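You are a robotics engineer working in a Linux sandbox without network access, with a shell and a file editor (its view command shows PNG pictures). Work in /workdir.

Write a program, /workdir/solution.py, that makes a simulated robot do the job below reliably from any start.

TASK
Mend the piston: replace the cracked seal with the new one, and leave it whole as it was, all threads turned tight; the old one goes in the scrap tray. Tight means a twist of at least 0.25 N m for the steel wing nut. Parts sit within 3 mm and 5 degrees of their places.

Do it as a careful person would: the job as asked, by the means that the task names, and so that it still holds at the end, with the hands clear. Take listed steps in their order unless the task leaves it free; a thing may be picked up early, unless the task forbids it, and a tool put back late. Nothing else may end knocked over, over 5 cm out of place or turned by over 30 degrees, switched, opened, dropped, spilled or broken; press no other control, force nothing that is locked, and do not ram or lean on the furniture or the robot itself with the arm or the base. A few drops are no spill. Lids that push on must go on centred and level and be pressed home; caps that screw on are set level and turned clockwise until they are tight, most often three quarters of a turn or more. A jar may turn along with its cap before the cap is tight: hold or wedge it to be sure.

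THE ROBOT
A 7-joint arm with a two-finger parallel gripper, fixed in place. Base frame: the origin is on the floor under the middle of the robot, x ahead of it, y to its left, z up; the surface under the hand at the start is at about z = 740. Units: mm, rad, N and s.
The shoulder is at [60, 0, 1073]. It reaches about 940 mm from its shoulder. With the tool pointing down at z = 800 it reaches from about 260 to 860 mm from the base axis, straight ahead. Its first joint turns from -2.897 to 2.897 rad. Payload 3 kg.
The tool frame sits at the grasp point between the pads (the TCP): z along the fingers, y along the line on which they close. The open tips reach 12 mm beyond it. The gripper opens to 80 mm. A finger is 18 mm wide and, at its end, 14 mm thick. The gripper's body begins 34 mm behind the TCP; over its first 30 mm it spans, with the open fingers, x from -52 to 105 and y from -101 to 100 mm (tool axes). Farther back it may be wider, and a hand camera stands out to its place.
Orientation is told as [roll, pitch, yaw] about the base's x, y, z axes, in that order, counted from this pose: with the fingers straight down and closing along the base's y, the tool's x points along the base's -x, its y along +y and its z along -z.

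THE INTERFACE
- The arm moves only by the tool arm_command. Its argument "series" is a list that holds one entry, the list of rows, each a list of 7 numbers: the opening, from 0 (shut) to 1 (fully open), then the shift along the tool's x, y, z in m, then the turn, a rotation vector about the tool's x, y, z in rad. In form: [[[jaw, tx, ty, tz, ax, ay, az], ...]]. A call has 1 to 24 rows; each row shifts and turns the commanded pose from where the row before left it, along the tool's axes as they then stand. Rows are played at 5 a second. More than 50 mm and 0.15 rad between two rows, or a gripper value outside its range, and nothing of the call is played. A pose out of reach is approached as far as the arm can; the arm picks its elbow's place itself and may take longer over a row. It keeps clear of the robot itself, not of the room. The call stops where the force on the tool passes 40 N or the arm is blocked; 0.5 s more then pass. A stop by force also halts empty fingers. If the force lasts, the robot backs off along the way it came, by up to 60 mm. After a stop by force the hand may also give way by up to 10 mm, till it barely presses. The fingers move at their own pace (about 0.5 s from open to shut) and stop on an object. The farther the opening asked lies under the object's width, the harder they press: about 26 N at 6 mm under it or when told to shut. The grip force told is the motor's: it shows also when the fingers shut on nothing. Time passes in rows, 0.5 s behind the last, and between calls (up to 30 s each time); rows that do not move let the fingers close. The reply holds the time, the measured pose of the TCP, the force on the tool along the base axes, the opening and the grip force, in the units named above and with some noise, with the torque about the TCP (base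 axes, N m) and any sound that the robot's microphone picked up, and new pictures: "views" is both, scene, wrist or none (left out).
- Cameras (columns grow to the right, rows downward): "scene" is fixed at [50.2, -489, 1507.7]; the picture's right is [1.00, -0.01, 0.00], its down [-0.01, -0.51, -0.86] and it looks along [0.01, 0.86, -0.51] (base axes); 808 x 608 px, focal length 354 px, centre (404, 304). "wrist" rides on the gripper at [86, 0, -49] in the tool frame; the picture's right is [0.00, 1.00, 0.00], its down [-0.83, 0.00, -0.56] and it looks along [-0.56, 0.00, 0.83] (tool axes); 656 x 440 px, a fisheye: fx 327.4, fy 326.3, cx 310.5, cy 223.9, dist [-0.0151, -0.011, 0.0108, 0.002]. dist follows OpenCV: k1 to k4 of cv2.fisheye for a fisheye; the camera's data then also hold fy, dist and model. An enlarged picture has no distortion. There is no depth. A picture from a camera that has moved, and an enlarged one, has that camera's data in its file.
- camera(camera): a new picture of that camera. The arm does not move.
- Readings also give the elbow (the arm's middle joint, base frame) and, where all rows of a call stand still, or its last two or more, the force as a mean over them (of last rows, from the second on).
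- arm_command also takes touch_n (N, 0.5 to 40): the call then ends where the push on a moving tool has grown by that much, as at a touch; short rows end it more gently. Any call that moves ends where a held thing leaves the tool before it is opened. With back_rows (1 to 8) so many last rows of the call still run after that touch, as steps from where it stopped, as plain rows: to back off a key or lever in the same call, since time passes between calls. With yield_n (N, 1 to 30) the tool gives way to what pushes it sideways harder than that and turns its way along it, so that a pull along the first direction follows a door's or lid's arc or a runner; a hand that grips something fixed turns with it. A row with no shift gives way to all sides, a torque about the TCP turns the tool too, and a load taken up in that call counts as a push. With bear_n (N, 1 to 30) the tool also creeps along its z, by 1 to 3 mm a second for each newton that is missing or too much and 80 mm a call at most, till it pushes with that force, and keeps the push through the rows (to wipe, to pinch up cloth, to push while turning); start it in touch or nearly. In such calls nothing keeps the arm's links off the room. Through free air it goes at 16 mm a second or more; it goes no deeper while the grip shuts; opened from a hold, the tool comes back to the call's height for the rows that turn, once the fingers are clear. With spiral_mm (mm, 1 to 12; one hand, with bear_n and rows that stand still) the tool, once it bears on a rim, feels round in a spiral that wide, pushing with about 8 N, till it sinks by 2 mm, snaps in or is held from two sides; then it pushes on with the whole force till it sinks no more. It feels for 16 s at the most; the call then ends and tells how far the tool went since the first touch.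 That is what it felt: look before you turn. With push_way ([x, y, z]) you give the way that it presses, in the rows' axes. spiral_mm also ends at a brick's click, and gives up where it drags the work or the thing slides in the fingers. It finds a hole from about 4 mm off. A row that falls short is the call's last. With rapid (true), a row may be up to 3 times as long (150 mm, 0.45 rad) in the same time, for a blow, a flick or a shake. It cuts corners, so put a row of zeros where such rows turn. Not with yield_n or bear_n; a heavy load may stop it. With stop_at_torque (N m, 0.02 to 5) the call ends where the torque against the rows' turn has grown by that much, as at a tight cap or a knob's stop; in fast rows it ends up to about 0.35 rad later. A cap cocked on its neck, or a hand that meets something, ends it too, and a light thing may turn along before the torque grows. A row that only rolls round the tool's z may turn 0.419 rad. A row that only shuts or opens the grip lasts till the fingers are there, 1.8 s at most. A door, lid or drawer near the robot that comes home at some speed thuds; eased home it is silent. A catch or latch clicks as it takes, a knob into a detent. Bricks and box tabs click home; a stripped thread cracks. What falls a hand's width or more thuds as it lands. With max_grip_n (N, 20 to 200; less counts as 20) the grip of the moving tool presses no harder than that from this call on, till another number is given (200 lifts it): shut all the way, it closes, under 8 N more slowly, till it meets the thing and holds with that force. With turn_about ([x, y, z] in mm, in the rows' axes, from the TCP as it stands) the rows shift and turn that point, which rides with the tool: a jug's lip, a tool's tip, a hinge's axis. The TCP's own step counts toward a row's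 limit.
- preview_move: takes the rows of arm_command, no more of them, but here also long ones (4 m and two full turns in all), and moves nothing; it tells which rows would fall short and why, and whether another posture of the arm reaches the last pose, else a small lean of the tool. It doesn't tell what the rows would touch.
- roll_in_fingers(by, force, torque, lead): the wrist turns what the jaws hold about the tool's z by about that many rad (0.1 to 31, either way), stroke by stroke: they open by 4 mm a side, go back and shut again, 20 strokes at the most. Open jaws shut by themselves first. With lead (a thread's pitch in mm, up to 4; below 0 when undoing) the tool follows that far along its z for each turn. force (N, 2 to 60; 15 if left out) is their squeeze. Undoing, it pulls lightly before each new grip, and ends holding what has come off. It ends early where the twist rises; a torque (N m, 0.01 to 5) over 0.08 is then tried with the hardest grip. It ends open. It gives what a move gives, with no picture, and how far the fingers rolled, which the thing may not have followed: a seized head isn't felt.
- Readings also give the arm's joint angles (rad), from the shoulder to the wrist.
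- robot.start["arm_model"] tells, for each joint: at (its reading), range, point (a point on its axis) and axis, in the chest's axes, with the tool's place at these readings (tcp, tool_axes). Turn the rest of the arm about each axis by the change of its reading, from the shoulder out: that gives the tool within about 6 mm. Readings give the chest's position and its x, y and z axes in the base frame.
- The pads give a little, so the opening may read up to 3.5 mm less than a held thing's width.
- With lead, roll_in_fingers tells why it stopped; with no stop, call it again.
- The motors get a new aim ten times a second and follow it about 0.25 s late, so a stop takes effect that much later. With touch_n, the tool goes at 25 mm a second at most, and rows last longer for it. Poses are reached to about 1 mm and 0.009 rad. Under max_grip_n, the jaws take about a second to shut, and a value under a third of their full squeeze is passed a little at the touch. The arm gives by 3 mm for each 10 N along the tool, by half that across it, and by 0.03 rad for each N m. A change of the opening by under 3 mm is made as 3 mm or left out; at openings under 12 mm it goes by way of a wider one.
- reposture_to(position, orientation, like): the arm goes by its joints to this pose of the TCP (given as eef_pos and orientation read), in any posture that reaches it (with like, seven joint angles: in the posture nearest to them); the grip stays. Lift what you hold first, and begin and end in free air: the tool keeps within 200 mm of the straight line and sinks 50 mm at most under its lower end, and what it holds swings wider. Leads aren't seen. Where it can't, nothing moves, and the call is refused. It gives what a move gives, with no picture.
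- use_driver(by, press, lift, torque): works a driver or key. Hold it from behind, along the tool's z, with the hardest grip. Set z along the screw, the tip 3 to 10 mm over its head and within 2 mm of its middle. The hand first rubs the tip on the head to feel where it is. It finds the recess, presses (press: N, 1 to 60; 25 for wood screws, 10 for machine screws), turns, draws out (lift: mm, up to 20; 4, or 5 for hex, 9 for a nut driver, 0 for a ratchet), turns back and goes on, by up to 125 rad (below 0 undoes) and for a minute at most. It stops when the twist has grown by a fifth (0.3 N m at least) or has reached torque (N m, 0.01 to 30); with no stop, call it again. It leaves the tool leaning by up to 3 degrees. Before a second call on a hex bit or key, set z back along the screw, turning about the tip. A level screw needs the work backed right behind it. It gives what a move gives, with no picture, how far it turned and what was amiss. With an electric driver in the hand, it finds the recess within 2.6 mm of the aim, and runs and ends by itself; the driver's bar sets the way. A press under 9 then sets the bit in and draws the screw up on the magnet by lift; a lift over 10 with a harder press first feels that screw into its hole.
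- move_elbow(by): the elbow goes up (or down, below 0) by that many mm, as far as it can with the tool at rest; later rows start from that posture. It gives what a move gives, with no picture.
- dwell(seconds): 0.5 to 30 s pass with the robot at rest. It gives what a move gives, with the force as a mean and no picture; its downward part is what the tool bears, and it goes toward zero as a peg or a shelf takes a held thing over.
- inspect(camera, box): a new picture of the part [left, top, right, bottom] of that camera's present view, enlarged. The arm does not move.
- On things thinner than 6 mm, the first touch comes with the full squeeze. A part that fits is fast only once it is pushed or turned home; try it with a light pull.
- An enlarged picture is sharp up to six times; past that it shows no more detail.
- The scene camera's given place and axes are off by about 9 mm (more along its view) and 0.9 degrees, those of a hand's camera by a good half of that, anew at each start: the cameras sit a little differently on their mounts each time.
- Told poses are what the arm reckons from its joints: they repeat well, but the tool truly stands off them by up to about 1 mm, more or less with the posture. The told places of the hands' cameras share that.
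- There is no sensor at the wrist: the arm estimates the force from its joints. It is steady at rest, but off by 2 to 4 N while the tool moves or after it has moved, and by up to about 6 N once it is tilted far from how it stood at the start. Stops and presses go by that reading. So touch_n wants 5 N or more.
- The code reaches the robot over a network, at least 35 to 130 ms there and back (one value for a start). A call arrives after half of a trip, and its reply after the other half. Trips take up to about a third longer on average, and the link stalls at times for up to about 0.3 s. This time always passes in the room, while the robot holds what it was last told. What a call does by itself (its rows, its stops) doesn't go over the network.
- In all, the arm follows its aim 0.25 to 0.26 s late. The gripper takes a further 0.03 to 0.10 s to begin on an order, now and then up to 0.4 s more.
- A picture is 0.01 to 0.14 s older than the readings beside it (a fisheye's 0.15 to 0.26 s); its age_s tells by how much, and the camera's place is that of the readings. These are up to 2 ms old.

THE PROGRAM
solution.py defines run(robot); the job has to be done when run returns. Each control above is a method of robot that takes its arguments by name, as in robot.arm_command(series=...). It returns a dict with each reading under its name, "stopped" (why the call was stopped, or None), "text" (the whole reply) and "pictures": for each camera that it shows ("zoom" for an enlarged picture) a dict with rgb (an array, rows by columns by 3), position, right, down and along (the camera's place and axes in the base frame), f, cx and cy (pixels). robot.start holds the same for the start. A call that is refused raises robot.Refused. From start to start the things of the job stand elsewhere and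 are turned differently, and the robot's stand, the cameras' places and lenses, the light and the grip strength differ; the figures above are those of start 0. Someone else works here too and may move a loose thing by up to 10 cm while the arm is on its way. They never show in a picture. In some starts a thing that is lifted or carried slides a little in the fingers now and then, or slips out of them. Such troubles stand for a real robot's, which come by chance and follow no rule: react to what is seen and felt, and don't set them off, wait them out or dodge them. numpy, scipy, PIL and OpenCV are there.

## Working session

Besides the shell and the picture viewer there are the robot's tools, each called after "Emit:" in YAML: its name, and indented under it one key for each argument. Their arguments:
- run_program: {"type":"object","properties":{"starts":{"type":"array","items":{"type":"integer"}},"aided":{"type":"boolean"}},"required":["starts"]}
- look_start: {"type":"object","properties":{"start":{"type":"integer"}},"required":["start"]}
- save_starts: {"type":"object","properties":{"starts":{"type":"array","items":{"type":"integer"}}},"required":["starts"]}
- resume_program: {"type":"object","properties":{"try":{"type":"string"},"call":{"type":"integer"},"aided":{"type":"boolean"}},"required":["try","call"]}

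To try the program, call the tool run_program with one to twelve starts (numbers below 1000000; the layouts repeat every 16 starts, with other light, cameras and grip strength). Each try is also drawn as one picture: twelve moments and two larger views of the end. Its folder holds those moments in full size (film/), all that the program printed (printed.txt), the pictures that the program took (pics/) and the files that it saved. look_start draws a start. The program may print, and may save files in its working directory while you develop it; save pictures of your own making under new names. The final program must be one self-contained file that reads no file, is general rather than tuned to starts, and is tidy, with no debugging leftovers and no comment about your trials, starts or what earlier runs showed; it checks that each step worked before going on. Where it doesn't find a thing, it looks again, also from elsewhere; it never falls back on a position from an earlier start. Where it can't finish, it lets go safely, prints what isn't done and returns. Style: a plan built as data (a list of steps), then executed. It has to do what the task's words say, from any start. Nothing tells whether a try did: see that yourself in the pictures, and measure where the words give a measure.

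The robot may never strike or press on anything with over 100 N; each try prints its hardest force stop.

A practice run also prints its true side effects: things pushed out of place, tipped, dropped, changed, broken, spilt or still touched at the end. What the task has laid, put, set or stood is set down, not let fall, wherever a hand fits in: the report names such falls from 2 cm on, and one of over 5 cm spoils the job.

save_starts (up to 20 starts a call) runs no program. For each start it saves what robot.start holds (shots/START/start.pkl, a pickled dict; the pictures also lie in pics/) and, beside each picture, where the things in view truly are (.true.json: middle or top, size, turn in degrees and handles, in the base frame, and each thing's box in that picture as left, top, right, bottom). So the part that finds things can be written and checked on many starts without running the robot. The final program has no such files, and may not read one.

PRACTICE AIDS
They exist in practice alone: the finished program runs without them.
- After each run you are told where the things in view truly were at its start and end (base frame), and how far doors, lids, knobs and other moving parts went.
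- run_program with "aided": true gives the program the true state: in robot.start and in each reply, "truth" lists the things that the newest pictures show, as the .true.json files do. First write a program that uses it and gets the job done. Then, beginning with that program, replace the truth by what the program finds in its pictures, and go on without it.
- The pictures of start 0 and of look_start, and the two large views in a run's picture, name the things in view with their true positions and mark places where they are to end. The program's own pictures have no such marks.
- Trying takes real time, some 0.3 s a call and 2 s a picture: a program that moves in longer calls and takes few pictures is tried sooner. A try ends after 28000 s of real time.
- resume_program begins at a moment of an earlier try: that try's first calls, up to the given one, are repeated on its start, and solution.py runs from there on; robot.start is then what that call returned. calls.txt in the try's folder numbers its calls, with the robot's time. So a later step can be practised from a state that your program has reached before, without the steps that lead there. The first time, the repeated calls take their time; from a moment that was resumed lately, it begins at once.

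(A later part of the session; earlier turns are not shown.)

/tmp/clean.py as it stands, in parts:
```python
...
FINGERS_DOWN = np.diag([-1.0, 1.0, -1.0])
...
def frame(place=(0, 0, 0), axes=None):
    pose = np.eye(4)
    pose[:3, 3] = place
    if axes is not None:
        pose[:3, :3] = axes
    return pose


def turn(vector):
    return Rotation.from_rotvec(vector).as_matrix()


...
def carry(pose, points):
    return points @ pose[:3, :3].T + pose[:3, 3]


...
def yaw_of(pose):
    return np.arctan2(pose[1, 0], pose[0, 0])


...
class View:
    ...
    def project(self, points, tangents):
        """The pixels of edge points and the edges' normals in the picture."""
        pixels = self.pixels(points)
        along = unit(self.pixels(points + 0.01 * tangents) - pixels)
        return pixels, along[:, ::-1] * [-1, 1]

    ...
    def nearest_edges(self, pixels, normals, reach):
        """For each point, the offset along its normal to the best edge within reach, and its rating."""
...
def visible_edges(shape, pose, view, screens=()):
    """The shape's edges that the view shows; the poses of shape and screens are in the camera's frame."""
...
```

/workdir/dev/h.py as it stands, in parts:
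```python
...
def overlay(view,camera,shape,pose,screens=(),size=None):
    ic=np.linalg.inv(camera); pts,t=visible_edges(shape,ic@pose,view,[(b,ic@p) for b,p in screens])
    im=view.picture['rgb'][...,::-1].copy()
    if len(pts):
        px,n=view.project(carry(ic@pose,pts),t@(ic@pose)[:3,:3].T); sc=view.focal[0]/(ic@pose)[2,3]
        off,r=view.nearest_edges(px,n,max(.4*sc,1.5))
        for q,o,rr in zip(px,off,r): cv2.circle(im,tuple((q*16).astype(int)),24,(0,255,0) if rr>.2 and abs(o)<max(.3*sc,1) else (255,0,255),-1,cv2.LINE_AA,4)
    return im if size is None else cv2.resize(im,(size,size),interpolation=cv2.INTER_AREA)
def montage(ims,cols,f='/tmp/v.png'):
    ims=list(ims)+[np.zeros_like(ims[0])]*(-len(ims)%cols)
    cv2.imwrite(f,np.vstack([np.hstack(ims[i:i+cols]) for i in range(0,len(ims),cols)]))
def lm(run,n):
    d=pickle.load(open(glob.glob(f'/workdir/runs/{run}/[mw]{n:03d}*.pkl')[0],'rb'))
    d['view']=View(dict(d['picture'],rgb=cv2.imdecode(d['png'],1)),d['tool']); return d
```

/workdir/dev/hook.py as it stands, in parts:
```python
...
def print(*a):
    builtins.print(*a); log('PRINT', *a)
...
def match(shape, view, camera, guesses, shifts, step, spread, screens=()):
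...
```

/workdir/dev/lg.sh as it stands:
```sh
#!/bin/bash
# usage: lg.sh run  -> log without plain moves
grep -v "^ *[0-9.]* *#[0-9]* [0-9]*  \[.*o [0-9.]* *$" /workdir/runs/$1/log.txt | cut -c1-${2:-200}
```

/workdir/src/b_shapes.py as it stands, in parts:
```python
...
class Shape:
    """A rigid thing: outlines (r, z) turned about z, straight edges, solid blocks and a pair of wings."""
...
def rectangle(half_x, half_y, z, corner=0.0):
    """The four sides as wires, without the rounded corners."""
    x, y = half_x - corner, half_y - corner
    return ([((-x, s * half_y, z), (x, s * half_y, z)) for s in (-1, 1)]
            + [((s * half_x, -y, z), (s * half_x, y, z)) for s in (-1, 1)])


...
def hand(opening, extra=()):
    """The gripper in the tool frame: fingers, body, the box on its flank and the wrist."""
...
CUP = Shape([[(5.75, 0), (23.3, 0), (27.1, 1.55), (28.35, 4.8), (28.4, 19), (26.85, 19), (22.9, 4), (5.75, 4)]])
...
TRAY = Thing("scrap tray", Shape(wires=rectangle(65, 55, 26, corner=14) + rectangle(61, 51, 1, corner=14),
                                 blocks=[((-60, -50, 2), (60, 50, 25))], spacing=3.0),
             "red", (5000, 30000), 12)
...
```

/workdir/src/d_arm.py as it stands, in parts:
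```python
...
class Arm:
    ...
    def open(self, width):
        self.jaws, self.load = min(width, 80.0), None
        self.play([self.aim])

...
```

```bash
cd /workdir && dev/lg.sh 012_start2 190 | awk '$1>165' | grep -v "spots\|roomiest\|check_grip" | cut -c1-175 | sed -n 1,220p
```

```text
 167.6   match 026_nut [693.04 268.5  858.  ] yaw -46.8 tilt 0.0 share 0.86 moved [-0.09  0.19 -0.06] cpu 0.5
 172.2       TRUE steel wing nut [693.0, 269.0, 873.0] -46.0 0
 174.4       #118 4 {'touch_n': 8} [692.8, 268.7, 873.0] [0.006, -0.002, 2.33] F [0.7, 2.3, -3.9] Tz 0.05 o 21.3 ['stopped in row 4: the force on the tool changed by as much a
 179.0   match 027_nut [692.91 268.39 858.82] yaw 133.1 tilt 0.0 share 0.85 moved [-0.22  0.08  0.07] cpu 0.5
 183.6       TRUE steel wing nut [693.0, 268.0, 874.0] 134.0 1
 185.8       TRUE steel wing nut [693.0, 268.0, 879.0] 134.0 1
 185.8       #126 4 {'touch_n': 8} [693.0, 268.0, 878.5] [0.006, -0.002, 2.325] F [-1.5, 0.7, -1.9] Tz -0.12 o 21.3 
 187.2       TRUE steel wing nut [693.0, 267.0, 884.0] 134.0 1
 187.2       #127 2 {'touch_n': 15} [693.2, 267.2, 883.7] [0.006, -0.002, 2.325] F [-1.5, 1.5, -1.9] Tz -0.13 o 21.3 
 188.3       TRUE steel wing nut [693.0, 267.0, 920.0] 134.0 1
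 190.5   match 028_nut [ 0.5   0.18 14.08] yaw -0.1 tilt 179.8 share 0.84 moved [8.24 0.29 2.41] cpu 1.8
 190.5   free_spot [464.   196.   740.07]
 190.5       TRUE steel wing nut [463.0, 195.0, 941.0] 27.0 0
 196.2       TRUE steel wing nut [463.0, 195.0, 942.0] 27.0 0
 197.4   wide 29 [464.1 194.7 941.6]
 197.4 bring_over 
 197.4       TRUE steel wing nut [463.0, 195.0, 796.0] 27.0 0
 199.6       TRUE steel wing nut [463.0, 195.0, 795.0] 27.0 0
 200.7   match 030_nut [ 0.15  0.18 14.32] yaw -0.6 tilt 179.8 share 0.90 moved [ 7.68 -0.    2.41] cpu 1.8
 200.7 set_down 
 200.7       TRUE steel wing nut [463.0, 195.0, 754.0] 27.0 0
 200.7       #137 12 {'touch_n': 6.0} [463.2, 195.1, 754.2] [0.003, 0.009, 0.454] F [-0.7, 1.8, 2.3] Tz -0.11 o 21.3 ['stopped in row 12: the force on the tool changed by as m
 209.6   match 031_nut [462.95 195.21 739.9 ] yaw 26.0 tilt 0.0 share 0.80 moved [-1.05 -0.79 -0.17] cpu 0.5
 209.6 === STEP set_aside follower
 209.6 take_off follower
 216.8   match 032_follower [693.48 268.62 819.28] yaw 134.1 tilt 0.2 share 0.94 moved [ 0.36  0.31 -0.79] cpu 0.4
 216.8 grasp follower   
 219.5       #150 8 {'touch_n': 8} [693.1, 268.8, 848.5] [0.0, 0.002, 0.396] F [-1.5, 1.9, -0.7] Tz -0.04 o 46.2 
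 223.4       TRUE brass follower [693.0, 269.0, 886.0] -45.0 0
 223.4       #152 13 {'touch_n': 15} [693.0, 268.9, 899.3] [0.0, 0.002, 0.396] F [-0.5, -0.4, -3.5] Tz -0.08 o 22.0 
 226.6       TRUE brass follower [693.0, 269.0, 906.0] -45.0 0
 228.6   match 033_follower [-0.34  0.02 28.92] yaw 63.2 tilt 179.7 share 0.89 moved [16.31  0.29  5.03] cpu 0.7
 228.6   free_spot [704.   -32.   740.07]
 228.6       TRUE brass follower [703.0, -31.0, 927.0] -71.0 0
 232.5       TRUE brass follower [703.0, -32.0, 926.0] -71.0 0
 233.6   wide 34 [702.9 -32.2 939.6]
 233.6 bring_over 
 233.6       TRUE brass follower [703.0, -32.0, 795.0] -71.0 0
 237.1   match 035_follower [-0.35  0.05 28.93] yaw 63.3 tilt 179.8 share 0.89 moved [16.26  0.04  5.25] cpu 0.7
 237.1 set_down 
 237.1       TRUE brass follower [702.0, -32.0, 755.0] -71.0 0
 237.1       #162 12 {'touch_n': 6.0} [702.1, -32.3, 768.6] [0.0, 0.005, -0.052] F [-0.7, -0.8, 0.1] Tz 0.01 o 22.0 ['stopped in row 12: the force on the tool changed by as mu
 244.8   match 036_follower [702.4  -32.23 739.52] yaw -1.2 tilt 0.0 share 0.95 moved [-1.6  -0.23 -0.55] cpu 0.4
 244.8 === STEP scrap cracked seal
 244.8 take_off cracked seal
 252.1   match 037_cup [693.09 268.28 816.15] yaw 134.1 tilt 0.2 share 0.86 moved [-0.03 -0.03  0.08] cpu 0.5
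 252.1 grasp cracked seal   
 255.2       #175 9 {'touch_n': 8} [693.3, 268.4, 834.8] [0.005, 0.0, 0.403] F [-1.1, 0.3, 0.5] Tz -0.07 o 78.5 
 257.7       TRUE cracked seal [693.0, 269.0, 826.0] -45.0 0
 258.9       TRUE cracked seal [693.0, 268.0, 879.0] -45.0 0
 258.9       #177 14 {'touch_n': 15} [693.2, 268.0, 888.0] [0.005, 0.0, 0.403] F [-1.4, 0.1, -2.2] Tz -0.09 o 55.7 
 262.4       TRUE cracked seal [693.0, 268.0, 910.0] -45.0 0
 264.5   match 038_cup [ 0.13 -0.06 18.72] yaw 67.2 tilt 179.2 share 0.85 moved [10.47  0.06  3.19] cpu 0.8
 264.5       TRUE cracked seal [523.0, 452.0, 911.0] -24.0 1
 269.1   match 039_tray [523.97 452.31 740.57] yaw 134.4 tilt 0.0 share 0.92 moved [ 0.04 -0.18  0.5 ] cpu 0.5
 269.1 bring_over 
 269.1       TRUE cracked seal [523.0, 452.0, 910.0] -53.0 0
 271.2       TRUE cracked seal [523.0, 452.0, 794.0] -53.0 0
 272.9       TRUE cracked seal [523.0, 452.0, 794.0] -54.0 0
 274.1   match 040_cup [ 0.14 -0.05 18.72] yaw 66.5 tilt 179.2 share 0.84 moved [10.6   0.01  3.19] cpu 0.7
 274.1   match 041_tray [527.39 453.15 739.46] yaw 134.5 tilt 0.0 share 0.69 moved [ 3.42  0.83 -1.11] cpu 0.2
 274.1 set_down 
 274.1       TRUE cracked seal [526.0, 453.0, 754.0] -54.0 0
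 274.1       #189 12 {'touch_n': 6.0} [526.7, 452.4, 762.5] [0.012, 0.0, 0.249] F [1.3, 1.5, 0.5] Tz -0.06 o 55.7 ['stopped in row 12: the force on the tool changed by as much
 278.5       TRUE cracked seal [526.0, 453.0, 753.0] -54.0 0
 282.1   match 042_cup [526.27 452.79 744.01] yaw -2.5 tilt 0.0 share 0.91 moved [-1.11 -0.36  0.55] cpu 0.5
 282.1 === STEP fit new seal
 282.1 seated new seal
 282.1 put_on new seal
 282.1 pick_up new seal
 287.8   match 043_cup [650.61 133.12 740.16] yaw 3.2 tilt 0.0 share 0.92 moved [-0.18 -0.1   0.09] cpu 0.7
 294.1   match 044_cup [650.64 133.35 739.74] yaw 1.0 tilt 0.0 share 0.94 moved [ 0.03  0.23 -0.42] cpu 0.5
 294.1 grasp new seal   
 296.9       #205 8 {'touch_n': 8} [650.7, 133.2, 758.0] [-0.002, 0.004, 0.742] F [-1.3, 0.1, 1.6] Tz -0.12 o 78.7 
 299.1       TRUE new seal [651.0, 134.0, 750.0] -143.0 0
 300.4       TRUE new seal [651.0, 133.0, 911.0] -143.0 0
 303.5   match 045_cup [-0.06  0.11 17.79] yaw -140.7 tilt 179.9 share 0.83 moved [10.43  0.09  2.96] cpu 0.8
 303.5       TRUE new seal [693.0, 267.0, 913.0] -163.0 0
 306.2       TRUE new seal [693.0, 268.0, 913.0] -163.0 0
 307.3   match 046_rod [693.07 268.42 816.07] yaw 134.1 tilt 0.0 share 0.82 moved [-0.06  0.11  0.  ] cpu 0.2
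 307.3       TRUE new seal [694.0, 268.0, 890.0] -163.0 0
 308.5       TRUE new seal [693.0, 268.0, 879.0] -163.0 0
 309.8       TRUE new seal [693.0, 269.0, 889.0] -163.0 0
 310.6       TRUE new seal [693.0, 269.0, 879.0] -163.0 0
 313.0   match 047_cup [-0.14  0.09 17.83] yaw -143.1 tilt 179.8 share 0.85 moved [ 9.95 -0.02  3.18] cpu 0.8
 313.0       TRUE new seal [693.0, 269.0, 826.0] -163.0 0
 313.0       #219 20 {'touch_n': 6.0} [693.1, 268.6, 833.8] [0.002, -0.002, 0.403] F [-1.0, -0.2, 2.2] Tz -0.03 o 56.0 ['stopped in row 20: the force on the tool changed by as
 318.8       TRUE new seal [693.0, 269.0, 825.0] -163.0 0
 320.0 seated new seal
 322.4   match 048_cup [693.11 268.75 816.02] yaw -13.8 tilt 0.2 share 0.90 moved [0.04 0.33 0.04] cpu 0.5
 322.4 === STEP fit follower
 322.4 seated follower
 322.4 put_on follower
 322.4 pick_up follower
 327.2   match 049_follower [702.45 -32.46 739.01] yaw -9.9 tilt 0.0 share 0.87 moved [ 0.05 -0.23 -1.06] cpu 0.7
 332.0   match 050_follower [702.25 -32.29 739.72] yaw -16.5 tilt 0.0 share 0.94 moved [-0.2   0.17  0.72] cpu 0.4
 332.0 grasp follower   
 334.7       #234 9 {'touch_n': 8} [702.1, -32.2, 767.8] [-0.002, -0.003, -0.054] F [0.2, 1.4, -0.3] Tz -0.04 o 46.2 
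 338.4       TRUE brass follower [701.0, -32.0, 755.0] -70.0 0
 338.4       #236 7  [702.2, -32.5, 841.1] [-0.002, -0.007, -0.054] F [-1.4, 1.2, -0.7] Tz -0.08 o 0.0 ['stopped in row 4: the held thing left the tool; the commanded pose is 
 339.6 PRINT Trouble: the follower slipped out of the fingers.
 339.6 recover 
 342.1 seated follower
 342.1 put_on follower
 342.1 pick_up follower
 344.1   match 051_follower [701.08 -32.78 738.94] yaw 7.2 tilt 0.0 share 0.88 moved [-1.12 -0.28 -1.12] cpu 0.7
 348.8   match 052_follower [701.13 -32.33 739.56] yaw 8.8 tilt 0.0 share 0.93 moved [0.05 0.45 0.61] cpu 0.4
 348.8 grasp follower   
 351.5       #248 9 {'touch_n': 8} [701.2, -32.3, 768.2] [-0.004, 0.002, -0.049] F [-1.7, -0.7, 0.4] Tz -0.1 o 46.0 
 355.2       TRUE brass follower [700.0, -31.0, 906.0] -70.0 0
 357.3       TRUE brass follower [701.0, -31.0, 906.0] -70.0 0
 358.4   match 053_follower [ 0.01  0.15 28.18] yaw 166.5 tilt 179.9 share 0.90 moved [16.19  0.27  4.43] cpu 0.7
 358.4       TRUE brass follower [692.0, 270.0, 917.0] -44.0 0
 362.4       TRUE brass follower [692.0, 269.0, 917.0] -44.0 0
 363.6   match 054_rod [693.02 268.36 816.07] yaw 134.1 tilt 0.0 share 0.72 moved [-0.04 -0.07  0.  ] cpu 0.2
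 363.6       TRUE brass follower [692.0, 269.0, 893.0] -44.0 0
 364.9       TRUE brass follower [692.0, 269.0, 883.0] -44.0 0
 366.2       TRUE brass follower [692.0, 269.0, 896.0] -45.0 0
 367.0       TRUE brass follower [692.0, 269.0, 886.0] -45.0 0
 368.3       TRUE brass follower [692.0, 269.0, 896.0] -45.0 0
 369.1       TRUE brass follower [692.0, 268.0, 886.0] -45.0 0
 370.4       TRUE brass follower [693.0, 268.0, 895.0] -44.0 0
 371.2       TRUE brass follower [693.0, 268.0, 886.0] -44.0 0
 372.5       TRUE brass follower [693.0, 268.0, 885.0] -44.0 0
 373.6   match 055_follower [ 0.04  0.1  28.17] yaw 167.7 tilt 179.9 share 0.94 moved [15.94 -0.06  4.9 ] cpu 0.6
 373.6       TRUE brass follower [694.0, 269.0, 835.0] -44.0 0
 373.6       #266 18 {'touch_n': 6.0} [693.9, 268.4, 847.8] [0.0, -0.001, 0.403] F [-1.0, 1.0, 5.2] Tz -0.06 o 22.0 
 380.1 seated follower
 382.5   match 056_follower [694.07 268.57 819.47] yaw 35.4 tilt 0.2 share 0.95 moved [ 1.04  0.22 -0.16] cpu 0.4
 382.5 === STEP fit wing nut
 382.5 seated wing nut
 382.5 put_on wing nut
 382.5 pick_up wing nut
 387.1   match 057_nut [463.03 194.88 739.67] yaw 26.2 tilt 0.0 share 0.70 moved [ 0.08 -0.33 -0.4 ] cpu 0.8
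 391.8   match 058_nut [462.93 195.21 739.91] yaw 26.2 tilt 0.0 share 0.84 moved [-0.1   0.33  0.25] cpu 0.4
 391.8 grasp wing nut   
 394.5       #281 9 {'touch_n': 8} [463.0, 195.1, 753.3] [-0.003, 0.002, 0.461] F [-1.1, 0.7, -0.3] Tz -0.08 o 42.9 
 398.2       TRUE steel wing nut [462.0, 195.0, 920.0] 27.0 0
 401.6   match 059_nut [ 0.07  0.11 13.5 ] yaw 179.9 tilt 179.7 share 0.90 moved [ 7.73 -0.14  2.4 ] cpu 1.7
 401.6       TRUE steel wing nut [692.0, 270.0, 920.0] -19.0 0
 405.9       TRUE steel wing nut [692.0, 269.0, 918.0] -19.0 0
 407.9   match 060_rod [693.4  268.58 816.07] yaw 134.1 tilt 0.0 share 0.72 moved [0.37 0.23 0.  ] cpu 0.2
 407.9       TRUE steel wing nut [692.0, 269.0, 894.0] -19.0 0
 409.2       TRUE steel wing nut [692.0, 270.0, 885.0] -19.0 0
 410.4       TRUE steel wing nut [693.0, 269.0, 894.0] -20.0 0
 411.3       TRUE steel wing nut [693.0, 269.0, 884.0] -20.0 0
 413.7   match 061_nut [ 0.12  0.15 13.47] yaw -180.0 tilt 179.7 share 0.80 moved [7.68 0.04 2.29] cpu 1.7
 413.7       TRUE steel wing nut [693.0, 269.0, 873.0] -20.0 0
 413.7       #296 5 {'touch_n': 6.0} [693.4, 268.3, 872.3] [-0.002, -0.006, -0.353] F [-1.0, 1.8, 1.3] Tz -0.09 o 21.5 ['stopped in row 5: the force on the tool changed by as 
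 418.6 seated wing nut
 419.7   match 062_nut [693.4  268.4  858.73] yaw -20.3 tilt 0.1 share 0.91 moved [ 0.   -0.19 -0.1 ] cpu 0.5
 419.7 === STEP tighten
 419.7   match 063_nut [693.4  268.4  858.74] yaw -20.3 tilt 0.1 share 0.91 moved [ 0.01 -0.18  0.01] cpu 0.4
 424.9       TRUE steel wing nut [693.0, 269.0, 872.0] 160.0 0
 424.9       #303 8 {'stop_at_torque': 0.4} [692.7, 268.7, 872.5] [0.0, 0.007, -0.36] F [-2.0, 4.5, 0.5] Tz -0.08 o 21.3 
 429.3   match 064_nut [693.37 268.37 857.89] yaw 159.8 tilt 0.1 share 0.94 moved [-0.03 -0.22 -0.1 ] cpu 0.4
 433.9       TRUE steel wing nut [693.0, 269.0, 872.0] -20.0 0
 433.9       #309 8 {'stop_at_torque': 0.4} [692.9, 268.6, 871.5] [0.0, 0.005, -0.356] F [-0.6, 1.2, 2.4] Tz -0.08 o 21.3 
 438.6   match 065_nut [693.4  268.6  857.06] yaw -20.0 tilt 0.1 share 0.94 moved [ 0.    0.01 -0.07] cpu 0.5
 443.2       TRUE steel wing nut [693.0, 269.0, 871.0] 160.0 0
 443.2       #315 8 {'stop_at_torque': 0.4} [692.5, 268.7, 870.7] [0.002, 0.005, -0.359] F [-3.9, 3.0, 3.2] Tz 0.02 o 21.3 
 448.1   match 066_nut [693.36 268.58 856.54] yaw 159.6 tilt 0.1 share 0.90 moved [-0.04 -0.01  0.23] cpu 0.5
 452.9       TRUE steel wing nut [693.0, 269.0, 870.0] -20.0 0
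 452.9       #321 8 {'stop_at_torque': 0.4} [692.6, 268.6, 870.0] [0.002, 0.006, -0.365] F [-2.2, 3.3, -0.3] Tz -0.12 o 21.3 
 457.8   match 067_nut [693.42 268.48 855.7 ] yaw -20.5 tilt 0.1 share 0.95 moved [ 0.02 -0.1  -0.1 ] cpu 0.5
 462.3       TRUE steel wing nut [693.0, 269.0, 869.0] 160.0 0
 462.3       #327 8 {'stop_at_torque': 0.4} [693.1, 268.4, 869.1] [0.0, 0.003, -0.362] F [-1.2, -2.0, -0.3] Tz -0.11 o 21.3 
 466.8   match 068_nut [693.3  268.8  855.22] yaw 159.8 tilt 0.1 share 0.96 moved [-0.1   0.22  0.28] cpu 0.5
 471.3       TRUE steel wing nut [693.0, 269.0, 869.0] -20.0 0
 471.3       #333 8 {'stop_at_torque': 0.4} [692.5, 268.6, 868.6] [0.003, 0.007, -0.358] F [-3.2, 1.4, -0.1] Tz -0.03 o 21.3 
 476.4   match 069_nut [693.31 268.55 854.12] yaw -20.3 tilt 0.1 share 0.90 moved [-0.08 -0.03 -0.35] cpu 0.5
 480.9       TRUE steel wing nut [693.0, 269.0, 868.0] 160.0 0
 480.9       #339 8 {'stop_at_torque': 0.4} [692.7, 268.5, 867.8] [0.002, 0.007, -0.358] F [-3.0, 2.0, 1.7] Tz -0.09 o 21.3 
 485.4   match 070_nut [693.27 268.42 853.65] yaw 159.9 tilt 0.1 share 0.90 moved [-0.13 -0.17  0.28] cpu 0.5
 489.9       TRUE steel wing nut [693.0, 269.0, 867.0] -20.0 0
 489.9       #345 8 {'stop_at_torque': 0.4} [693.0, 268.6, 866.9] [0.002, 0.003, -0.356] F [0.6, 1.5, -1.5] Tz -0.16 o 21.3 
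 494.7   match 071_nut [693.3  268.67 852.67] yaw -20.1 tilt 0.1 share 0.95 moved [-0.09  0.08 -0.23] cpu 0.4
 499.2       TRUE steel wing nut [693.0, 269.0, 866.0] 160.0 0
 499.2       #351 8 {'stop_at_torque': 0.4} [692.7, 268.7, 865.4] [0.002, 0.007, -0.358] F [-2.5, 3.1, 0.9] Tz -0.2 o 21.5 
 504.4   match 072_nut [693.29 268.43 851.83] yaw 160.1 tilt 0.1 share 0.94 moved [-0.11 -0.16 -0.09] cpu 0.4
 504.4   twist -0.16
 514.7       TRUE steel wing nut [693.0, 269.0, 866.0] -20.0 0
 514.7       #362 24 {'stop_at_torque': 0.4} [692.9, 268.6, 864.7] [0.002, 0.005, -0.353] F [0.2, 1.1, -0.8] Tz -0.16 o 21.5 
 525.0   match 073_nut [693.35 268.35 851.16] yaw -20.0 tilt 0.1 share 0.95 moved [-0.05 -0.23  0.09] cpu 0.4
 525.0   twist -0.10
 533.9       TRUE steel wing nut [693.0, 269.0, 866.0] -19.0 0
 535.1       TRUE steel wing nut [693.0, 269.0, 865.0] 161.0 0
 535.1       #373 24 {'stop_at_torque': 0.4} [692.9, 268.4, 865.3] [0.0, 0.002, -0.351] F [-0.5, 0.3, 0.0] Tz -0.12 o 21.3 
 542.7   match 074_nut [693.21 268.47 850.41] yaw 160.3 tilt 0.1 share 0.95 moved [-0.19 -0.12 -0.  ] cpu 0.5
 542.7   twist -0.07
 553.1       TRUE brass follower [694.0, 269.0, 835.0] -45.0 0
 553.1       TRUE steel wing nut [693.0, 269.0, 864.0] -19.0 0
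 553.1       #384 24 {'stop_at_torque': 0.4} [693.1, 268.5, 865.5] [0.002, 0.004, -0.344] F [-0.9, -0.2, -0.6] Tz 0.0 o 21.3 
 561.9   match 075_nut [693.46 268.46 849.99] yaw -19.5 tilt 0.1 share 0.92 moved [ 0.07 -0.13  0.32] cpu 0.5
 561.9   twist -0.07
 572.2       TRUE steel wing nut [693.0, 269.0, 864.0] -49.0 0
 572.2       #395 24 {'stop_at_torque': 0.4} [692.8, 268.1, 865.7] [0.002, -0.003, 1.611] F [-0.4, 3.1, -1.6] Tz -0.09 o 21.1 ['stopped in row 11: the torque grew by the amoun
 576.6   twist -0.02
 583.2       TRUE steel wing nut [693.0, 269.0, 864.0] -50.0 0
 583.2   twist 0.07
 589.8       TRUE steel wing nut [693.0, 269.0, 864.0] -51.0 0
 589.8   twist 0.32
 589.8       TRUE steel wing nut [693.0, 269.0, 864.0] -52.0 0
 596.5       TRUE steel wing nut [693.0, 269.0, 864.0] -53.0 0
 596.5   twist 0.39
 596.5       TRUE steel wing nut [693.0, 269.0, 864.0] -54.0 0
 603.1       TRUE steel wing nut [693.0, 269.0, 864.0] -55.0 0
 603.1   twist 0.39
 609.7       TRUE steel wing nut [693.0, 269.0, 864.0] -56.0 0
 609.7       TRUE steel wing nut [693.0, 269.0, 864.0] -57.0 0
 609.7   twist 0.40
 609.7       TRUE steel wing nut [693.0, 269.0, 864.0] -58.0 0
 616.4       TRUE steel wing nut [693.0, 269.0, 864.0] -59.0 0
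 616.4   twist 0.53
 623.1 === STEP inspect_piston
 627.6   match 076_nut [693.33 268.71 849.59] yaw -80.6 tilt 0.1 share 0.45 moved [-0.06  0.13 -2.11] cpu 0.5
 627.6   match 077_nut [693.3  268.77 849.77] yaw 120.3 tilt 0.0 share 0.80 moved [-0.1   0.19 -5.3 ] cpu 0.6
 627.6 === STEP inspect_tray
 632.9   match 078_cup [526.37 452.96 744.15] yaw -6.9 tilt 0.0 share 0.91 moved [0.1  0.17 4.08] cpu 0.8
 636.7   match 079_tray [524.2  452.74 740.45] yaw 134.4 tilt 0.0 share 0.70 moved [-3.18 -0.41  0.38] cpu 0.6
```

```bash
cd /workdir && awk '$1>335' runs/012_start11/log.txt | grep -v "spots\|check_grip" | cut -c1-215 | sed -n 1,100p; python3 -c "
import cv2; im=cv2.imread('/workdir/runs/012_start11/film.png'); print(im.shape)"
```

```text
 337.2   match 049_follower [504.39  64.66 738.82] yaw -2.3 tilt 0.0 share 0.88 moved [-0.14 -0.14 -1.09] cpu 0.7
 337.2   roomiest [504.39  64.66 767.82] [ 0.14  0.   -0.    0.  ] room 30.0
 337.2       #239 1  [504.3, 65.0, 919.4] [0.0, -0.002, 0.141] F [-0.8, -0.7, 0.6] Tz 0.05 o 45.9 
 339.2       #240 5  [504.9, 64.9, 808.5] [0.0, -0.002, 0.141] F [-0.2, 0.5, -0.2] Tz -0.08 o 45.9 
 341.9   match 050_follower [504.8   64.69 739.35] yaw -1.9 tilt 0.0 share 0.95 moved [0.42 0.03 0.53] cpu 0.4
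 341.9 grasp follower   
 341.9       #243 1  [504.8, 64.6, 808.8] [0.0, -0.002, 0.141] F [-0.4, 0.2, -0.4] Tz -0.14 o 45.9 
 343.4       #244 3  [504.5, 64.4, 799.2] [0.0, -0.002, 0.141] F [0.3, -0.3, 1.0] Tz 0.11 o 45.9 
 344.6       #245 8 {'touch_n': 8} [504.9, 64.3, 767.9] [-0.002, 0.0, 0.148] F [-0.2, -1.5, 0.0] Tz 0.16 o 45.9 
 346.9       #246 2  [504.7, 64.6, 768.6] [0.0, 0.0, 0.148] F [-0.4, -1.3, 1.1] Tz 0.02 o 22.0 
 348.6       TRUE brass follower [505.0, 65.0, 907.0] -59.0 0
 348.6       #247 7  [505.3, 64.9, 921.1] [-0.002, 0.0, 0.148] F [-0.8, -0.6, -1.4] Tz 0.08 o 22.0 
 351.8   match 051_follower [ 0.04  0.16 28.91] yaw -171.2 tilt 179.7 share 0.94 moved [16.65  0.09  4.83] cpu 0.5
 351.8   roomiest [ 679.75 -100.75  932.83] [ 0.1  0.  -0.   0. ] room 30.0
 351.8       TRUE brass follower [681.0, -100.0, 920.0] -62.0 0
 351.8       #250 9  [680.9, -99.8, 933.4] [0.0, -0.004, 0.104] F [-0.2, 0.5, -2.4] Tz -0.06 o 22.0 
 354.9       TRUE brass follower [680.0, -100.0, 920.0] -62.0 0
 356.1   match 052_rod [ 679.83 -100.57  815.92] yaw 89.4 tilt 0.0 share 0.77 moved [-0.01  0.01  0.  ] cpu 0.2
 356.1       TRUE brass follower [680.0, -100.0, 896.0] -62.0 0
 356.1       #253 1  [680.5, -100.1, 909.9] [-0.002, -0.005, 0.104] F [-0.2, -0.7, -0.5] Tz 0.01 o 22.0 
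 357.3       TRUE brass follower [680.0, -100.0, 886.0] -62.0 0
 357.3       #254 3  [679.9, -100.2, 899.5] [-0.002, -0.005, 0.104] F [-0.2, 0.2, -0.9] Tz 0.11 o 22.0 
 358.5       TRUE brass follower [680.0, -100.0, 896.0] -62.0 0
 358.5       #255 1  [680.1, -100.0, 909.0] [-0.002, -0.005, 0.104] F [-0.4, -1.3, -2.6] Tz -0.15 o 22.0 
 359.4       TRUE brass follower [679.0, -100.0, 885.0] -62.0 0
 359.4       #256 3  [679.7, -100.1, 898.9] [-0.002, -0.005, 0.104] F [0.0, -1.7, 0.1] Tz -0.12 o 22.0 
 360.6       TRUE brass follower [680.0, -101.0, 895.0] -62.0 0
 360.6       #257 1  [680.1, -101.7, 908.7] [-0.002, -0.006, 0.094] F [0.6, -2.3, 0.1] Tz -0.03 o 22.0 
 361.4       TRUE brass follower [680.0, -101.0, 886.0] -62.0 0
 361.4       #258 3  [680.3, -101.5, 899.4] [-0.002, -0.006, 0.096] F [0.4, -1.5, 0.5] Tz 0.14 o 22.0 
 362.7       TRUE brass follower [679.0, -100.0, 895.0] -62.0 0
 362.7       #259 1  [679.6, -100.3, 908.6] [0.007, -0.004, 0.103] F [-1.1, -1.4, -1.3] Tz -0.24 o 22.0 
 363.5       TRUE brass follower [679.0, -100.0, 885.0] -62.0 0
 363.5       #260 3  [679.5, -100.2, 898.4] [0.003, -0.003, 0.101] F [0.0, -1.5, 0.1] Tz 0.05 o 22.0 
 365.9   match 053_follower [ 0.13  0.06 28.87] yaw -168.5 tilt 179.7 share 0.92 moved [16.42 -0.1   4.99] cpu 0.5
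 365.9       TRUE brass follower [680.0, -101.0, 895.0] -62.0 0
 365.9       #263 1  [680.1, -101.3, 909.0] [0.003, -0.005, 0.101] F [0.4, -0.2, -1.5] Tz 0.01 o 22.0 
 367.4       TRUE brass follower [680.0, -101.0, 885.0] -62.0 0
 367.4       #264 3  [680.1, -100.6, 899.0] [0.003, -0.003, 0.101] F [-1.2, -0.5, -0.9] Tz 0.23 o 22.0 
 369.8   match 054_follower [ 0.12  0.05 28.87] yaw -167.6 tilt 179.7 share 0.89 moved [16.32 -0.01  4.96] cpu 0.5
 369.8       TRUE new seal [680.0, -101.0, 826.0] 101.0 0
 369.8       TRUE brass follower [681.0, -101.0, 835.0] -62.0 0
 369.8       #267 19 {'touch_n': 6.0} [680.8, -100.7, 848.6] [0.003, -0.005, 0.101] F [-1.0, 0.6, 1.7] Tz 0.18 o 22.0 ['stopped in row 19: the force on the tool changed by as much as was asked; the commanded pose no
 375.0       TRUE new seal [680.0, -101.0, 825.0] 101.0 0
 375.0       #268 1  [680.8, -100.7, 848.6] [0.003, -0.005, 0.101] F [-1.0, 0.4, 1.4] Tz 0.17 o 46.1 
 376.1 seated follower
 376.1       #269 3  [679.9, -100.2, 919.8] [0.003, -0.003, 0.101] F [-1.1, -1.1, -1.2] Tz -0.01 o 46.1 
 377.3       #270 2  [680.2, -100.3, 920.3] [0.0, 0.002, -0.162] F [0.1, -1.0, 0.5] Tz -0.18 o 46.1 
 378.4       #271 1  [679.9, -100.8, 900.5] [0.0, 0.002, -0.16] F [0.0, -1.3, -0.6] Tz -0.02 o 46.1 
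 380.3   match 055_follower [ 680.68 -100.82  819.63] yaw -6.6 tilt 0.2 share 0.92 moved [ 0.86 -0.25 -0.1 ] cpu 0.4
 380.3 === STEP fit wing nut
 380.3 seated wing nut
 380.3 put_on wing nut
 380.3 pick_up wing nut
 380.3   roomiest [ 615.97 -331.05  919.92] [-0.54  0.   -0.    0.  ] room 30.0
 380.3       #274 1  [680.6, -100.3, 920.5] [0.002, 0.0, -0.159] F [0.9, 0.4, -1.2] Tz 0.02 o 46.1 
 381.8       #275 6  [616.4, -330.0, 920.2] [0.002, 0.003, -0.538] F [-1.0, 1.3, 0.8] Tz -0.03 o 46.1 
 384.8   match 056_nut [ 615.69 -331.33  739.27] yaw 148.9 tilt 0.0 share 0.72 moved [-0.27 -0.28 -0.65] cpu 0.8
 384.8   roomiest [ 615.69 -331.33  753.27] [-0.54  0.   -0.    0.  ] room 30.0
 384.8       #278 1  [615.9, -330.6, 920.7] [0.0, 0.001, -0.538] F [-1.1, 0.7, 1.6] Tz 0.01 o 43.0 
 387.2       #279 5  [615.8, -330.9, 795.9] [0.0, 0.001, -0.538] F [-1.5, -1.2, 2.4] Tz -0.19 o 43.0 
 390.0   match 057_nut [ 615.69 -331.05  739.47] yaw 148.7 tilt 0.0 share 0.83 moved [-0.    0.27  0.2 ] cpu 0.4
 390.0 grasp wing nut   
 390.0       #282 1  [615.8, -330.6, 795.8] [0.0, 0.001, -0.538] F [-1.5, -0.5, 2.0] Tz -0.16 o 43.0 
 391.4       #283 3  [616.1, -331.0, 785.8] [0.0, 0.001, -0.538] F [0.5, -0.1, 3.4] Tz 0.0 o 43.0 
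 392.6       #284 9 {'touch_n': 8} [616.2, -330.4, 753.7] [0.0, 0.002, -0.546] F [0.2, -0.2, 1.9] Tz 0.12 o 43.0 
 395.1       TRUE steel wing nut [616.0, -330.0, 754.0] 149.0 0
 395.1       #285 2  [616.1, -330.4, 753.4] [0.0, 0.002, -0.546] F [0.2, 0.0, 1.8] Tz 0.12 o 21.2 
 396.3       TRUE steel wing nut [615.0, -330.0, 921.0] 149.0 0
 396.3       #286 7  [615.6, -330.3, 920.3] [0.0, -0.002, -0.548] F [1.1, 0.4, 0.2] Tz -0.09 o 21.2 
 399.5   match 058_nut [ 0.54  0.05 13.32] yaw -0.4 tilt 179.5 share 0.82 moved [8.42 0.82 1.83] cpu 1.6
 399.5   roomiest [ 679.9  -101.05  917.24] [-1.13 -0.   -0.01  0.  ] room 14.2
 399.5       TRUE steel wing nut [666.0, -196.0, 754.0] 141.0 0
 399.5       #289 9  [674.1, -157.4, 920.3] [0.009, -0.005, -0.993] F [0.0, -0.7, -0.4] Tz 0.07 o 0.0 ['heard: thud', 'stopped in row 7: the held thing left the tool; the commanded pose is now the measured one']
 403.5 PRINT Trouble: the wing nut slipped out of the fingers.
 403.5 recover 
 403.5       #290 1  [673.8, -157.9, 920.4] [0.009, -0.004, -0.993] F [-0.2, -0.8, 0.0] Tz 0.06 o 25.0 
 404.5       #291 1  [673.8, -157.9, 920.4] [0.009, -0.004, -0.993] F [-0.1, -0.9, 0.0] Tz 0.05 o 79.9 
 405.7       #292 7  [679.3, -100.7, 930.8] [0.002, -0.004, -0.159] F [0.4, -0.9, 1.0] Tz -0.26 o 79.9 
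 408.9   match 059_nut [ 679.72 -100.68  835.97] yaw 45.0 tilt 0.0 share 0.24 moved [-0.1  -0.12 -3.95] cpu 0.5
 408.9 seated wing nut
 408.9 put_on wing nut
 408.9 pick_up wing nut
 408.9   roomiest [ 674.1  -157.4   919.92] [-0.25  0.   -0.    0.  ] room 30.0
 408.9       #295 2  [673.9, -157.4, 920.5] [0.005, -0.002, -0.251] F [0.4, 0.4, 1.2] Tz 0.01 o 79.9 
 411.8   match 060_nut [ 708.99 -124.77  739.28] yaw 1.9 tilt 0.0 share 0.37 moved [34.89 32.63 -0.64] cpu 0.8
 411.8   wide 61 [ 673.8 -158.   920.3]
 411.8   roomiest [ 650.94 -148.86  919.92] [-0.25  0.   -0.    0.  ] room 30.0
 411.8   roomiest [ 665.89 -200.89  919.92] [-0.32  0.   -0.    0.  ] room 30.0
 411.8       #299 1  [665.5, -200.3, 919.9] [0.002, -0.002, -0.318] F [-0.1, 0.4, -0.9] Tz 0.08 o 79.9 
 415.1   match 062_nut [ 666.48 -196.47  739.48] yaw 141.1 tilt 0.0 share 0.71 moved [ 0.59  4.42 -0.44] cpu 0.9
 415.1   roomiest [ 666.48 -196.47  753.48] [-0.68  0.19  0.23 -0.  ] room 4.3
 415.1   roomiest [ 666.48 -196.47  753.48] [-0.68  0.19  0.23 -0.  ] room 4.3
 415.1 PRINT Trouble: the hand does not fit in at the wing nut.
 415.1 recover 
 415.1 seated wing nut
 415.1 put_on wing nut
 415.1 pick_up wing nut
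 415.1   roomiest [ 666.48 -196.47  919.92] [-0.31  0.   -0.    0.  ] room 30.0
 415.1       #302 1  [666.4, -196.3, 920.2] [0.0, -0.002, -0.318] F [-1.1, -0.9, -0.6] Tz 0.1 o 79.9 
(1000, 1280, 3)
```

```bash
cd /workdir && cat > dev/t14.py <<'EOF'
exec(open('/workdir/dev/h.py').read())
data=[]
for run,true in (('012_start2',frame([523,453,740],turn([0,0,np.radians(135)]))),('012_start11',frame([690,150,740],turn([0,0,np.pi/2])))):
  for f in sorted(glob.glob(f'/workdir/runs/{run}/m*tray.pkl')):
    d=lm(run,int(f.split('/m')[-1][:3])); data.append([d['view'],true,d['opening'],d['camera']]); print(d['pose'][:3,3],np.degrees(yaw_of(d['pose'])))
# scan rectangles (inset, z) for edge support
S=np.zeros((16,24))
for i,z in enumerate(np.arange(0,32,2)):
  for j,w in enumerate(np.arange(-3,9,.5)):
    sh=Shape(wires=rectangle(65-w,55-w,z,corner=16),spacing=3); s=[]
    for v,g,op,cam in data:
        ic=inv(cam); pts,t=visible_edges(sh,ic@g,v,[(hand(op),ic@v.tool)])
        px,n=v.project(carry(ic@g,pts),t@(ic@g)[:3,:3].T); sc=v.focal[0]/(ic@g)[2,3]
        off,r=v.nearest_edges(px,n,max(.5*sc,1.5)); s.append(np.mean(r*(abs(off)<.5*sc)))
    S[i,j]=np.mean(s)
print('   ',np.arange(-3,9,.5)); [print('%2d'%z,(100*r).astype(int)) for z,r in zip(np.arange(0,32,2),S)]
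montage([overlay(d[0],d[3],TRAY.shape,d[1],[(hand(d[2]),d[0].tool)],600) for d in data[:6]],3)
EOF
python3 dev/t14.py
```

```text
[523.93 452.49 740.39] 134.37526358431873
[523.97 452.31 740.57] 134.3896062363183
[527.39 453.15 739.46] 134.5265451201421
[524.2  452.74 740.45] 134.3885395980038
[693.03 149.22 740.12] 89.44983511333265
[690.75 149.16 739.68] 89.54337893714265
[693.88 147.2  739.41] 89.7385240101418
    [-3.  -2.5 -2.  -1.5 -1.  -0.5  0.   0.5  1.   1.5  2.   2.5  3.   3.5  4.   4.5  5.   5.5  6.   6.5  7.   7.5  8.   8.5]
 0 [ 6  6  7  8  5  3 11 25 31 26 18 13  9 12 18 22 31 29 18 14 12 10  6  4]
 2 [ 6  7  7  9  6  3  9 12 12 22 33 29 17 14 14 14 16 15 32 34 23  8  6  5]
 4 [ 8  7  8  8  8  9 12 10  9 14 16 18 27 30 22 13 11 16 20 16 22 26 21  9]
 6 [11 11  8  6  7 15 12  9 10 12 11 13 18 19 20 23 19 22 19 16 14 12 13 25]
 8 [14 16 13  6 10 16 13 11 12 10  8 10 15 21 14  4 14 28 31 25 14 11 11  5]
10 [14 16 15 12 15 12 12 14 16 10  8  9 14 15 15 12 11 11 13 17 27 24 13  8]
12 [13 15 13 18 21 14 12 15 16 11  8 13 13  8  9 20 20 14  5  5  7 11 23 29]
14 [15 12 18 18 14 19 16 16 14 10 13 14  8  5 10 20 24 11  5  5  3  6  9  9]
16 [14 18 17 21 16 12 22 19 11 12 17 15  7  4 13 21 16 12 10  4  6  4  4  5]
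18 [27 24 24 22 17 16 18 19 16 17 18 11  7 10 18 14 10 10 10 13  5  3  2  3]
20 [14 19 33 37 28 22 20 11 16 27 17  5  7 17 18 10  8  9 10  9  8  7  3  4]
22 [26 32 21 14 32 44 31 14 19 23 21 11 12 18 13  7  8  7  5  6  9  8  8  9]
24 [12 15 27 33 33 21 20 32 41 28 14 21 24 15  8  9  5  4  5  6  7 10 15 16]
26 [11 11 11 22 25 20 24 41 29 18 24 38 42 20  6  3  5  4  4  5  6 13 18 18]
28 [13 12 10 12 14 16 19 25 31 34 31 29 26 31 34 10  3  5  3  4 10  9 13 15]
30 [12 12 14 12  6 16 30 11  5 11 36 53 34 14  9 28 30 19  8  9  6  9  9 10]
```

View /tmp/v.png

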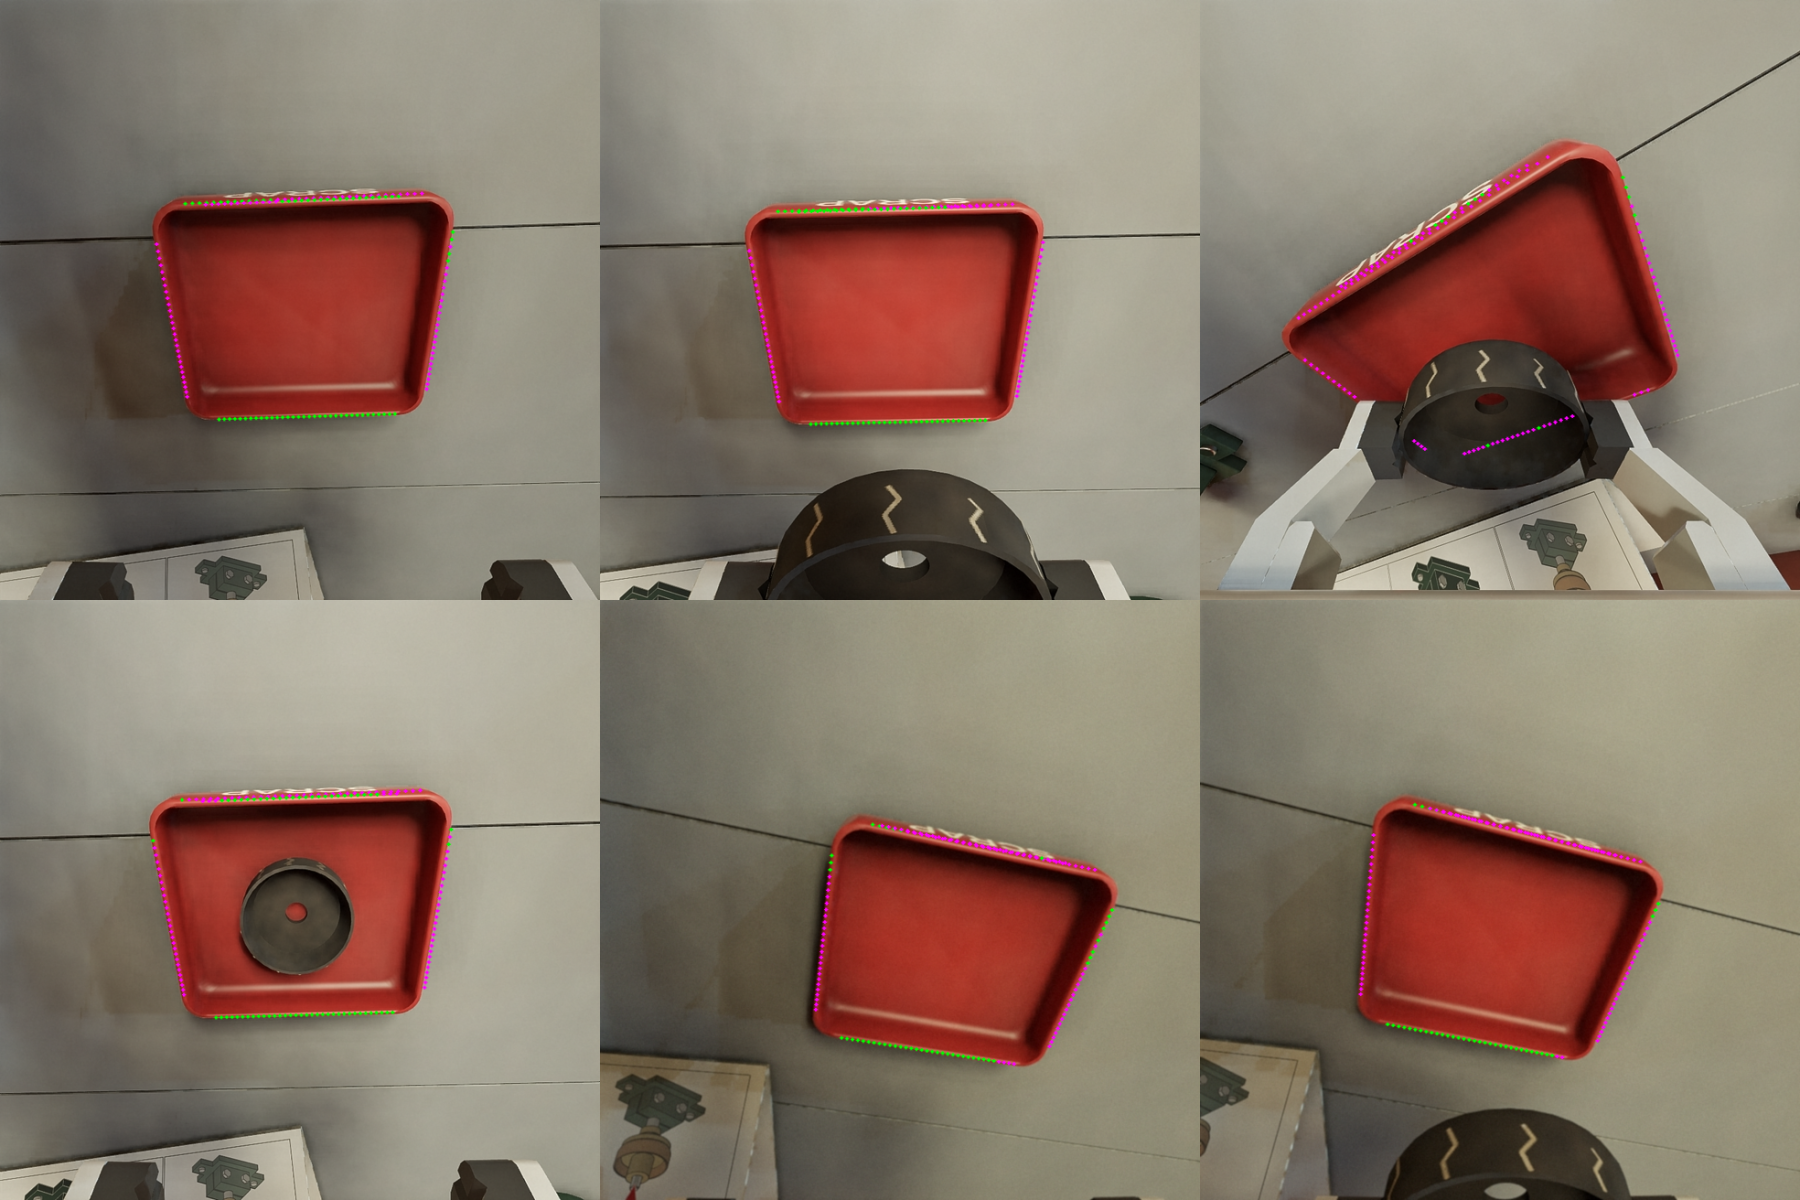

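```bash
cd /workdir && grep -h "align_on" runs/012_start*/log.txt; grep -h "match 00._piston" runs/012_start11/log.txt; cat > dev/t14.py <<'EOF'
exec(open('/workdir/dev/h.py').read())
data=[]
for run,true in (('012_start2',frame([523.5,452.6,740],turn([0,0,np.radians(134.4)]))),('012_start11',frame([690,149.2,740],turn([0,0,np.radians(89.5)])))):
  for f in sorted(glob.glob(f'/workdir/runs/{run}/m*tray.pkl')):
    d=lm(run,int(f.split('/m')[-1][:3])); sc=[(hand(d['opening']),d['tool'])]+([(CUP,d['tool']@frame([0,0,19],FINGERS_DOWN))] if d['opening']<58 and d['opening']>53 else [])
    data.append([d['view'],true,sc,d['camera']])
make=lambda p:Shape(wires=rectangle(65-p[0],55-p[0],p[1],corner=14)+rectangle(65-p[2],55-p[2],p[3],corner=12)+rectangle(65-p[4],55-p[4],p[5],corner=14),blocks=[((-58,-48,2),(58,48,22))],spacing=3)
p=np.array([.3,26,3.3,27,2,2.])
def score(p):
    s=[]
    for v,g,scr,cam in data:
        ic=inv(cam); pts,t=visible_edges(make(p),ic@g,v,[(b,ic@q) for b,q in scr])
        px,n=v.project(carry(ic@g,pts),t@(ic@g)[:3,:3].T); sc=v.focal[0]/(ic@g)[2,3]
        off,r=v.nearest_edges(px,n,max(1*sc,1.5)); s.append(np.mean(r*np.exp(-(off/sc/.4)**2)))
    return np.mean(s)
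for it in range(3):
    for k in (0,2,4):
        c=[(score(p+np.r_[[0]*k,a,b,[0]*(4-k)]),a,b) for a in np.arange(-1,1.1,.25)/(it+1) for b in np.arange(-2,2.1,.5)/(it+1)]
        _,a,b=max(c); p[k]+=a; p[k+1]+=b
    out=[]
    for d in data: d[1],q=match(make(p),d[0],d[3],[d[1]],(1,1,0),.5,[1,1,0,0,0,.02],d[2]); out.append(np.r_[d[1][:2,3],q])
    print(p,score(p),*out)
montage([overlay(d[0],d[3],make(p),d[1],d[2],600) for d in data[1:]],3)
EOF
python3 dev/t14.py
```

```text
   4.2   align_on_fingers [ 93.92  -4.   -52.6   -4.04   3.87  -3.87]
  27.9   align_on [ 94.1   -2.81 -52.85  -1.92   5.4    5.49] [ 679.87 -100.47  815.92] yaw 89.4 tilt 0.0
   3.9   align_on_fingers [ 82.87  -3.88 -47.87   1.32  -2.56   7.83]
  27.7   align_on [ 83.19  -2.53 -47.61   4.31  -6.06  19.65] [693.12 268.31 816.07] yaw 134.1 tilt 0.0
   4.2   match 003_piston [ 680.48 -100.47  816.27] yaw 90.1 tilt 0.0 share 0.76 moved [ 8.58 -2.08  0.27] cpu 2.1
  10.7   match 004_piston [ 680.22 -100.28  815.97] yaw 89.3 tilt 0.0 share 0.76 moved [-0.25  0.19 -0.3 ] cpu 0.9
  15.7   match 005_piston [ 679.84 -100.82  815.9 ] yaw 90.0 tilt 0.0 share 0.78 moved [-0.38 -0.55 -0.07] cpu 0.4
  22.5   match 006_piston [ 679.98 -100.04  815.73] yaw 90.1 tilt 0.0 share 0.81 moved [ 0.14  0.79 -0.18] cpu 0.5
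  27.9   match 007_piston [ 680.45 -100.56  815.89] yaw 92.9 tilt 0.0 share 0.75 moved [ 0.46 -0.52  0.16] cpu 0.5
[ 0.55 27.    2.8  27.    2.25  0.  ] 0.5686703901638742 [523.37 452.26   0.85] [523.49 452.13   0.86] [523.4  452.67   0.74] [523.65 452.46   0.88] [689.94 149.05   0.71] [689.98 149.26   0.76] [690.49 149.78   0.66]
[ 0.43 27.5   2.8  27.    2.25 -0.75] 0.6068133549191526 [523.47 452.19   0.93] [523.56 452.08   0.91] [523.47 452.56   0.83] [523.75 452.42   0.95] [689.94 149.03   0.73] [689.96 149.19   0.82] [690.5  149.72   0.72]
[ 0.43 27.5   2.8  27.    2.17 -0.08] 0.6079882922048908 [523.47 452.19   0.93] [523.56 452.07   0.91] [523.48 452.57   0.82] [523.75 452.42   0.94] [689.93 149.04   0.75] [689.96 149.17   0.82] [690.45 149.7    0.78]
```

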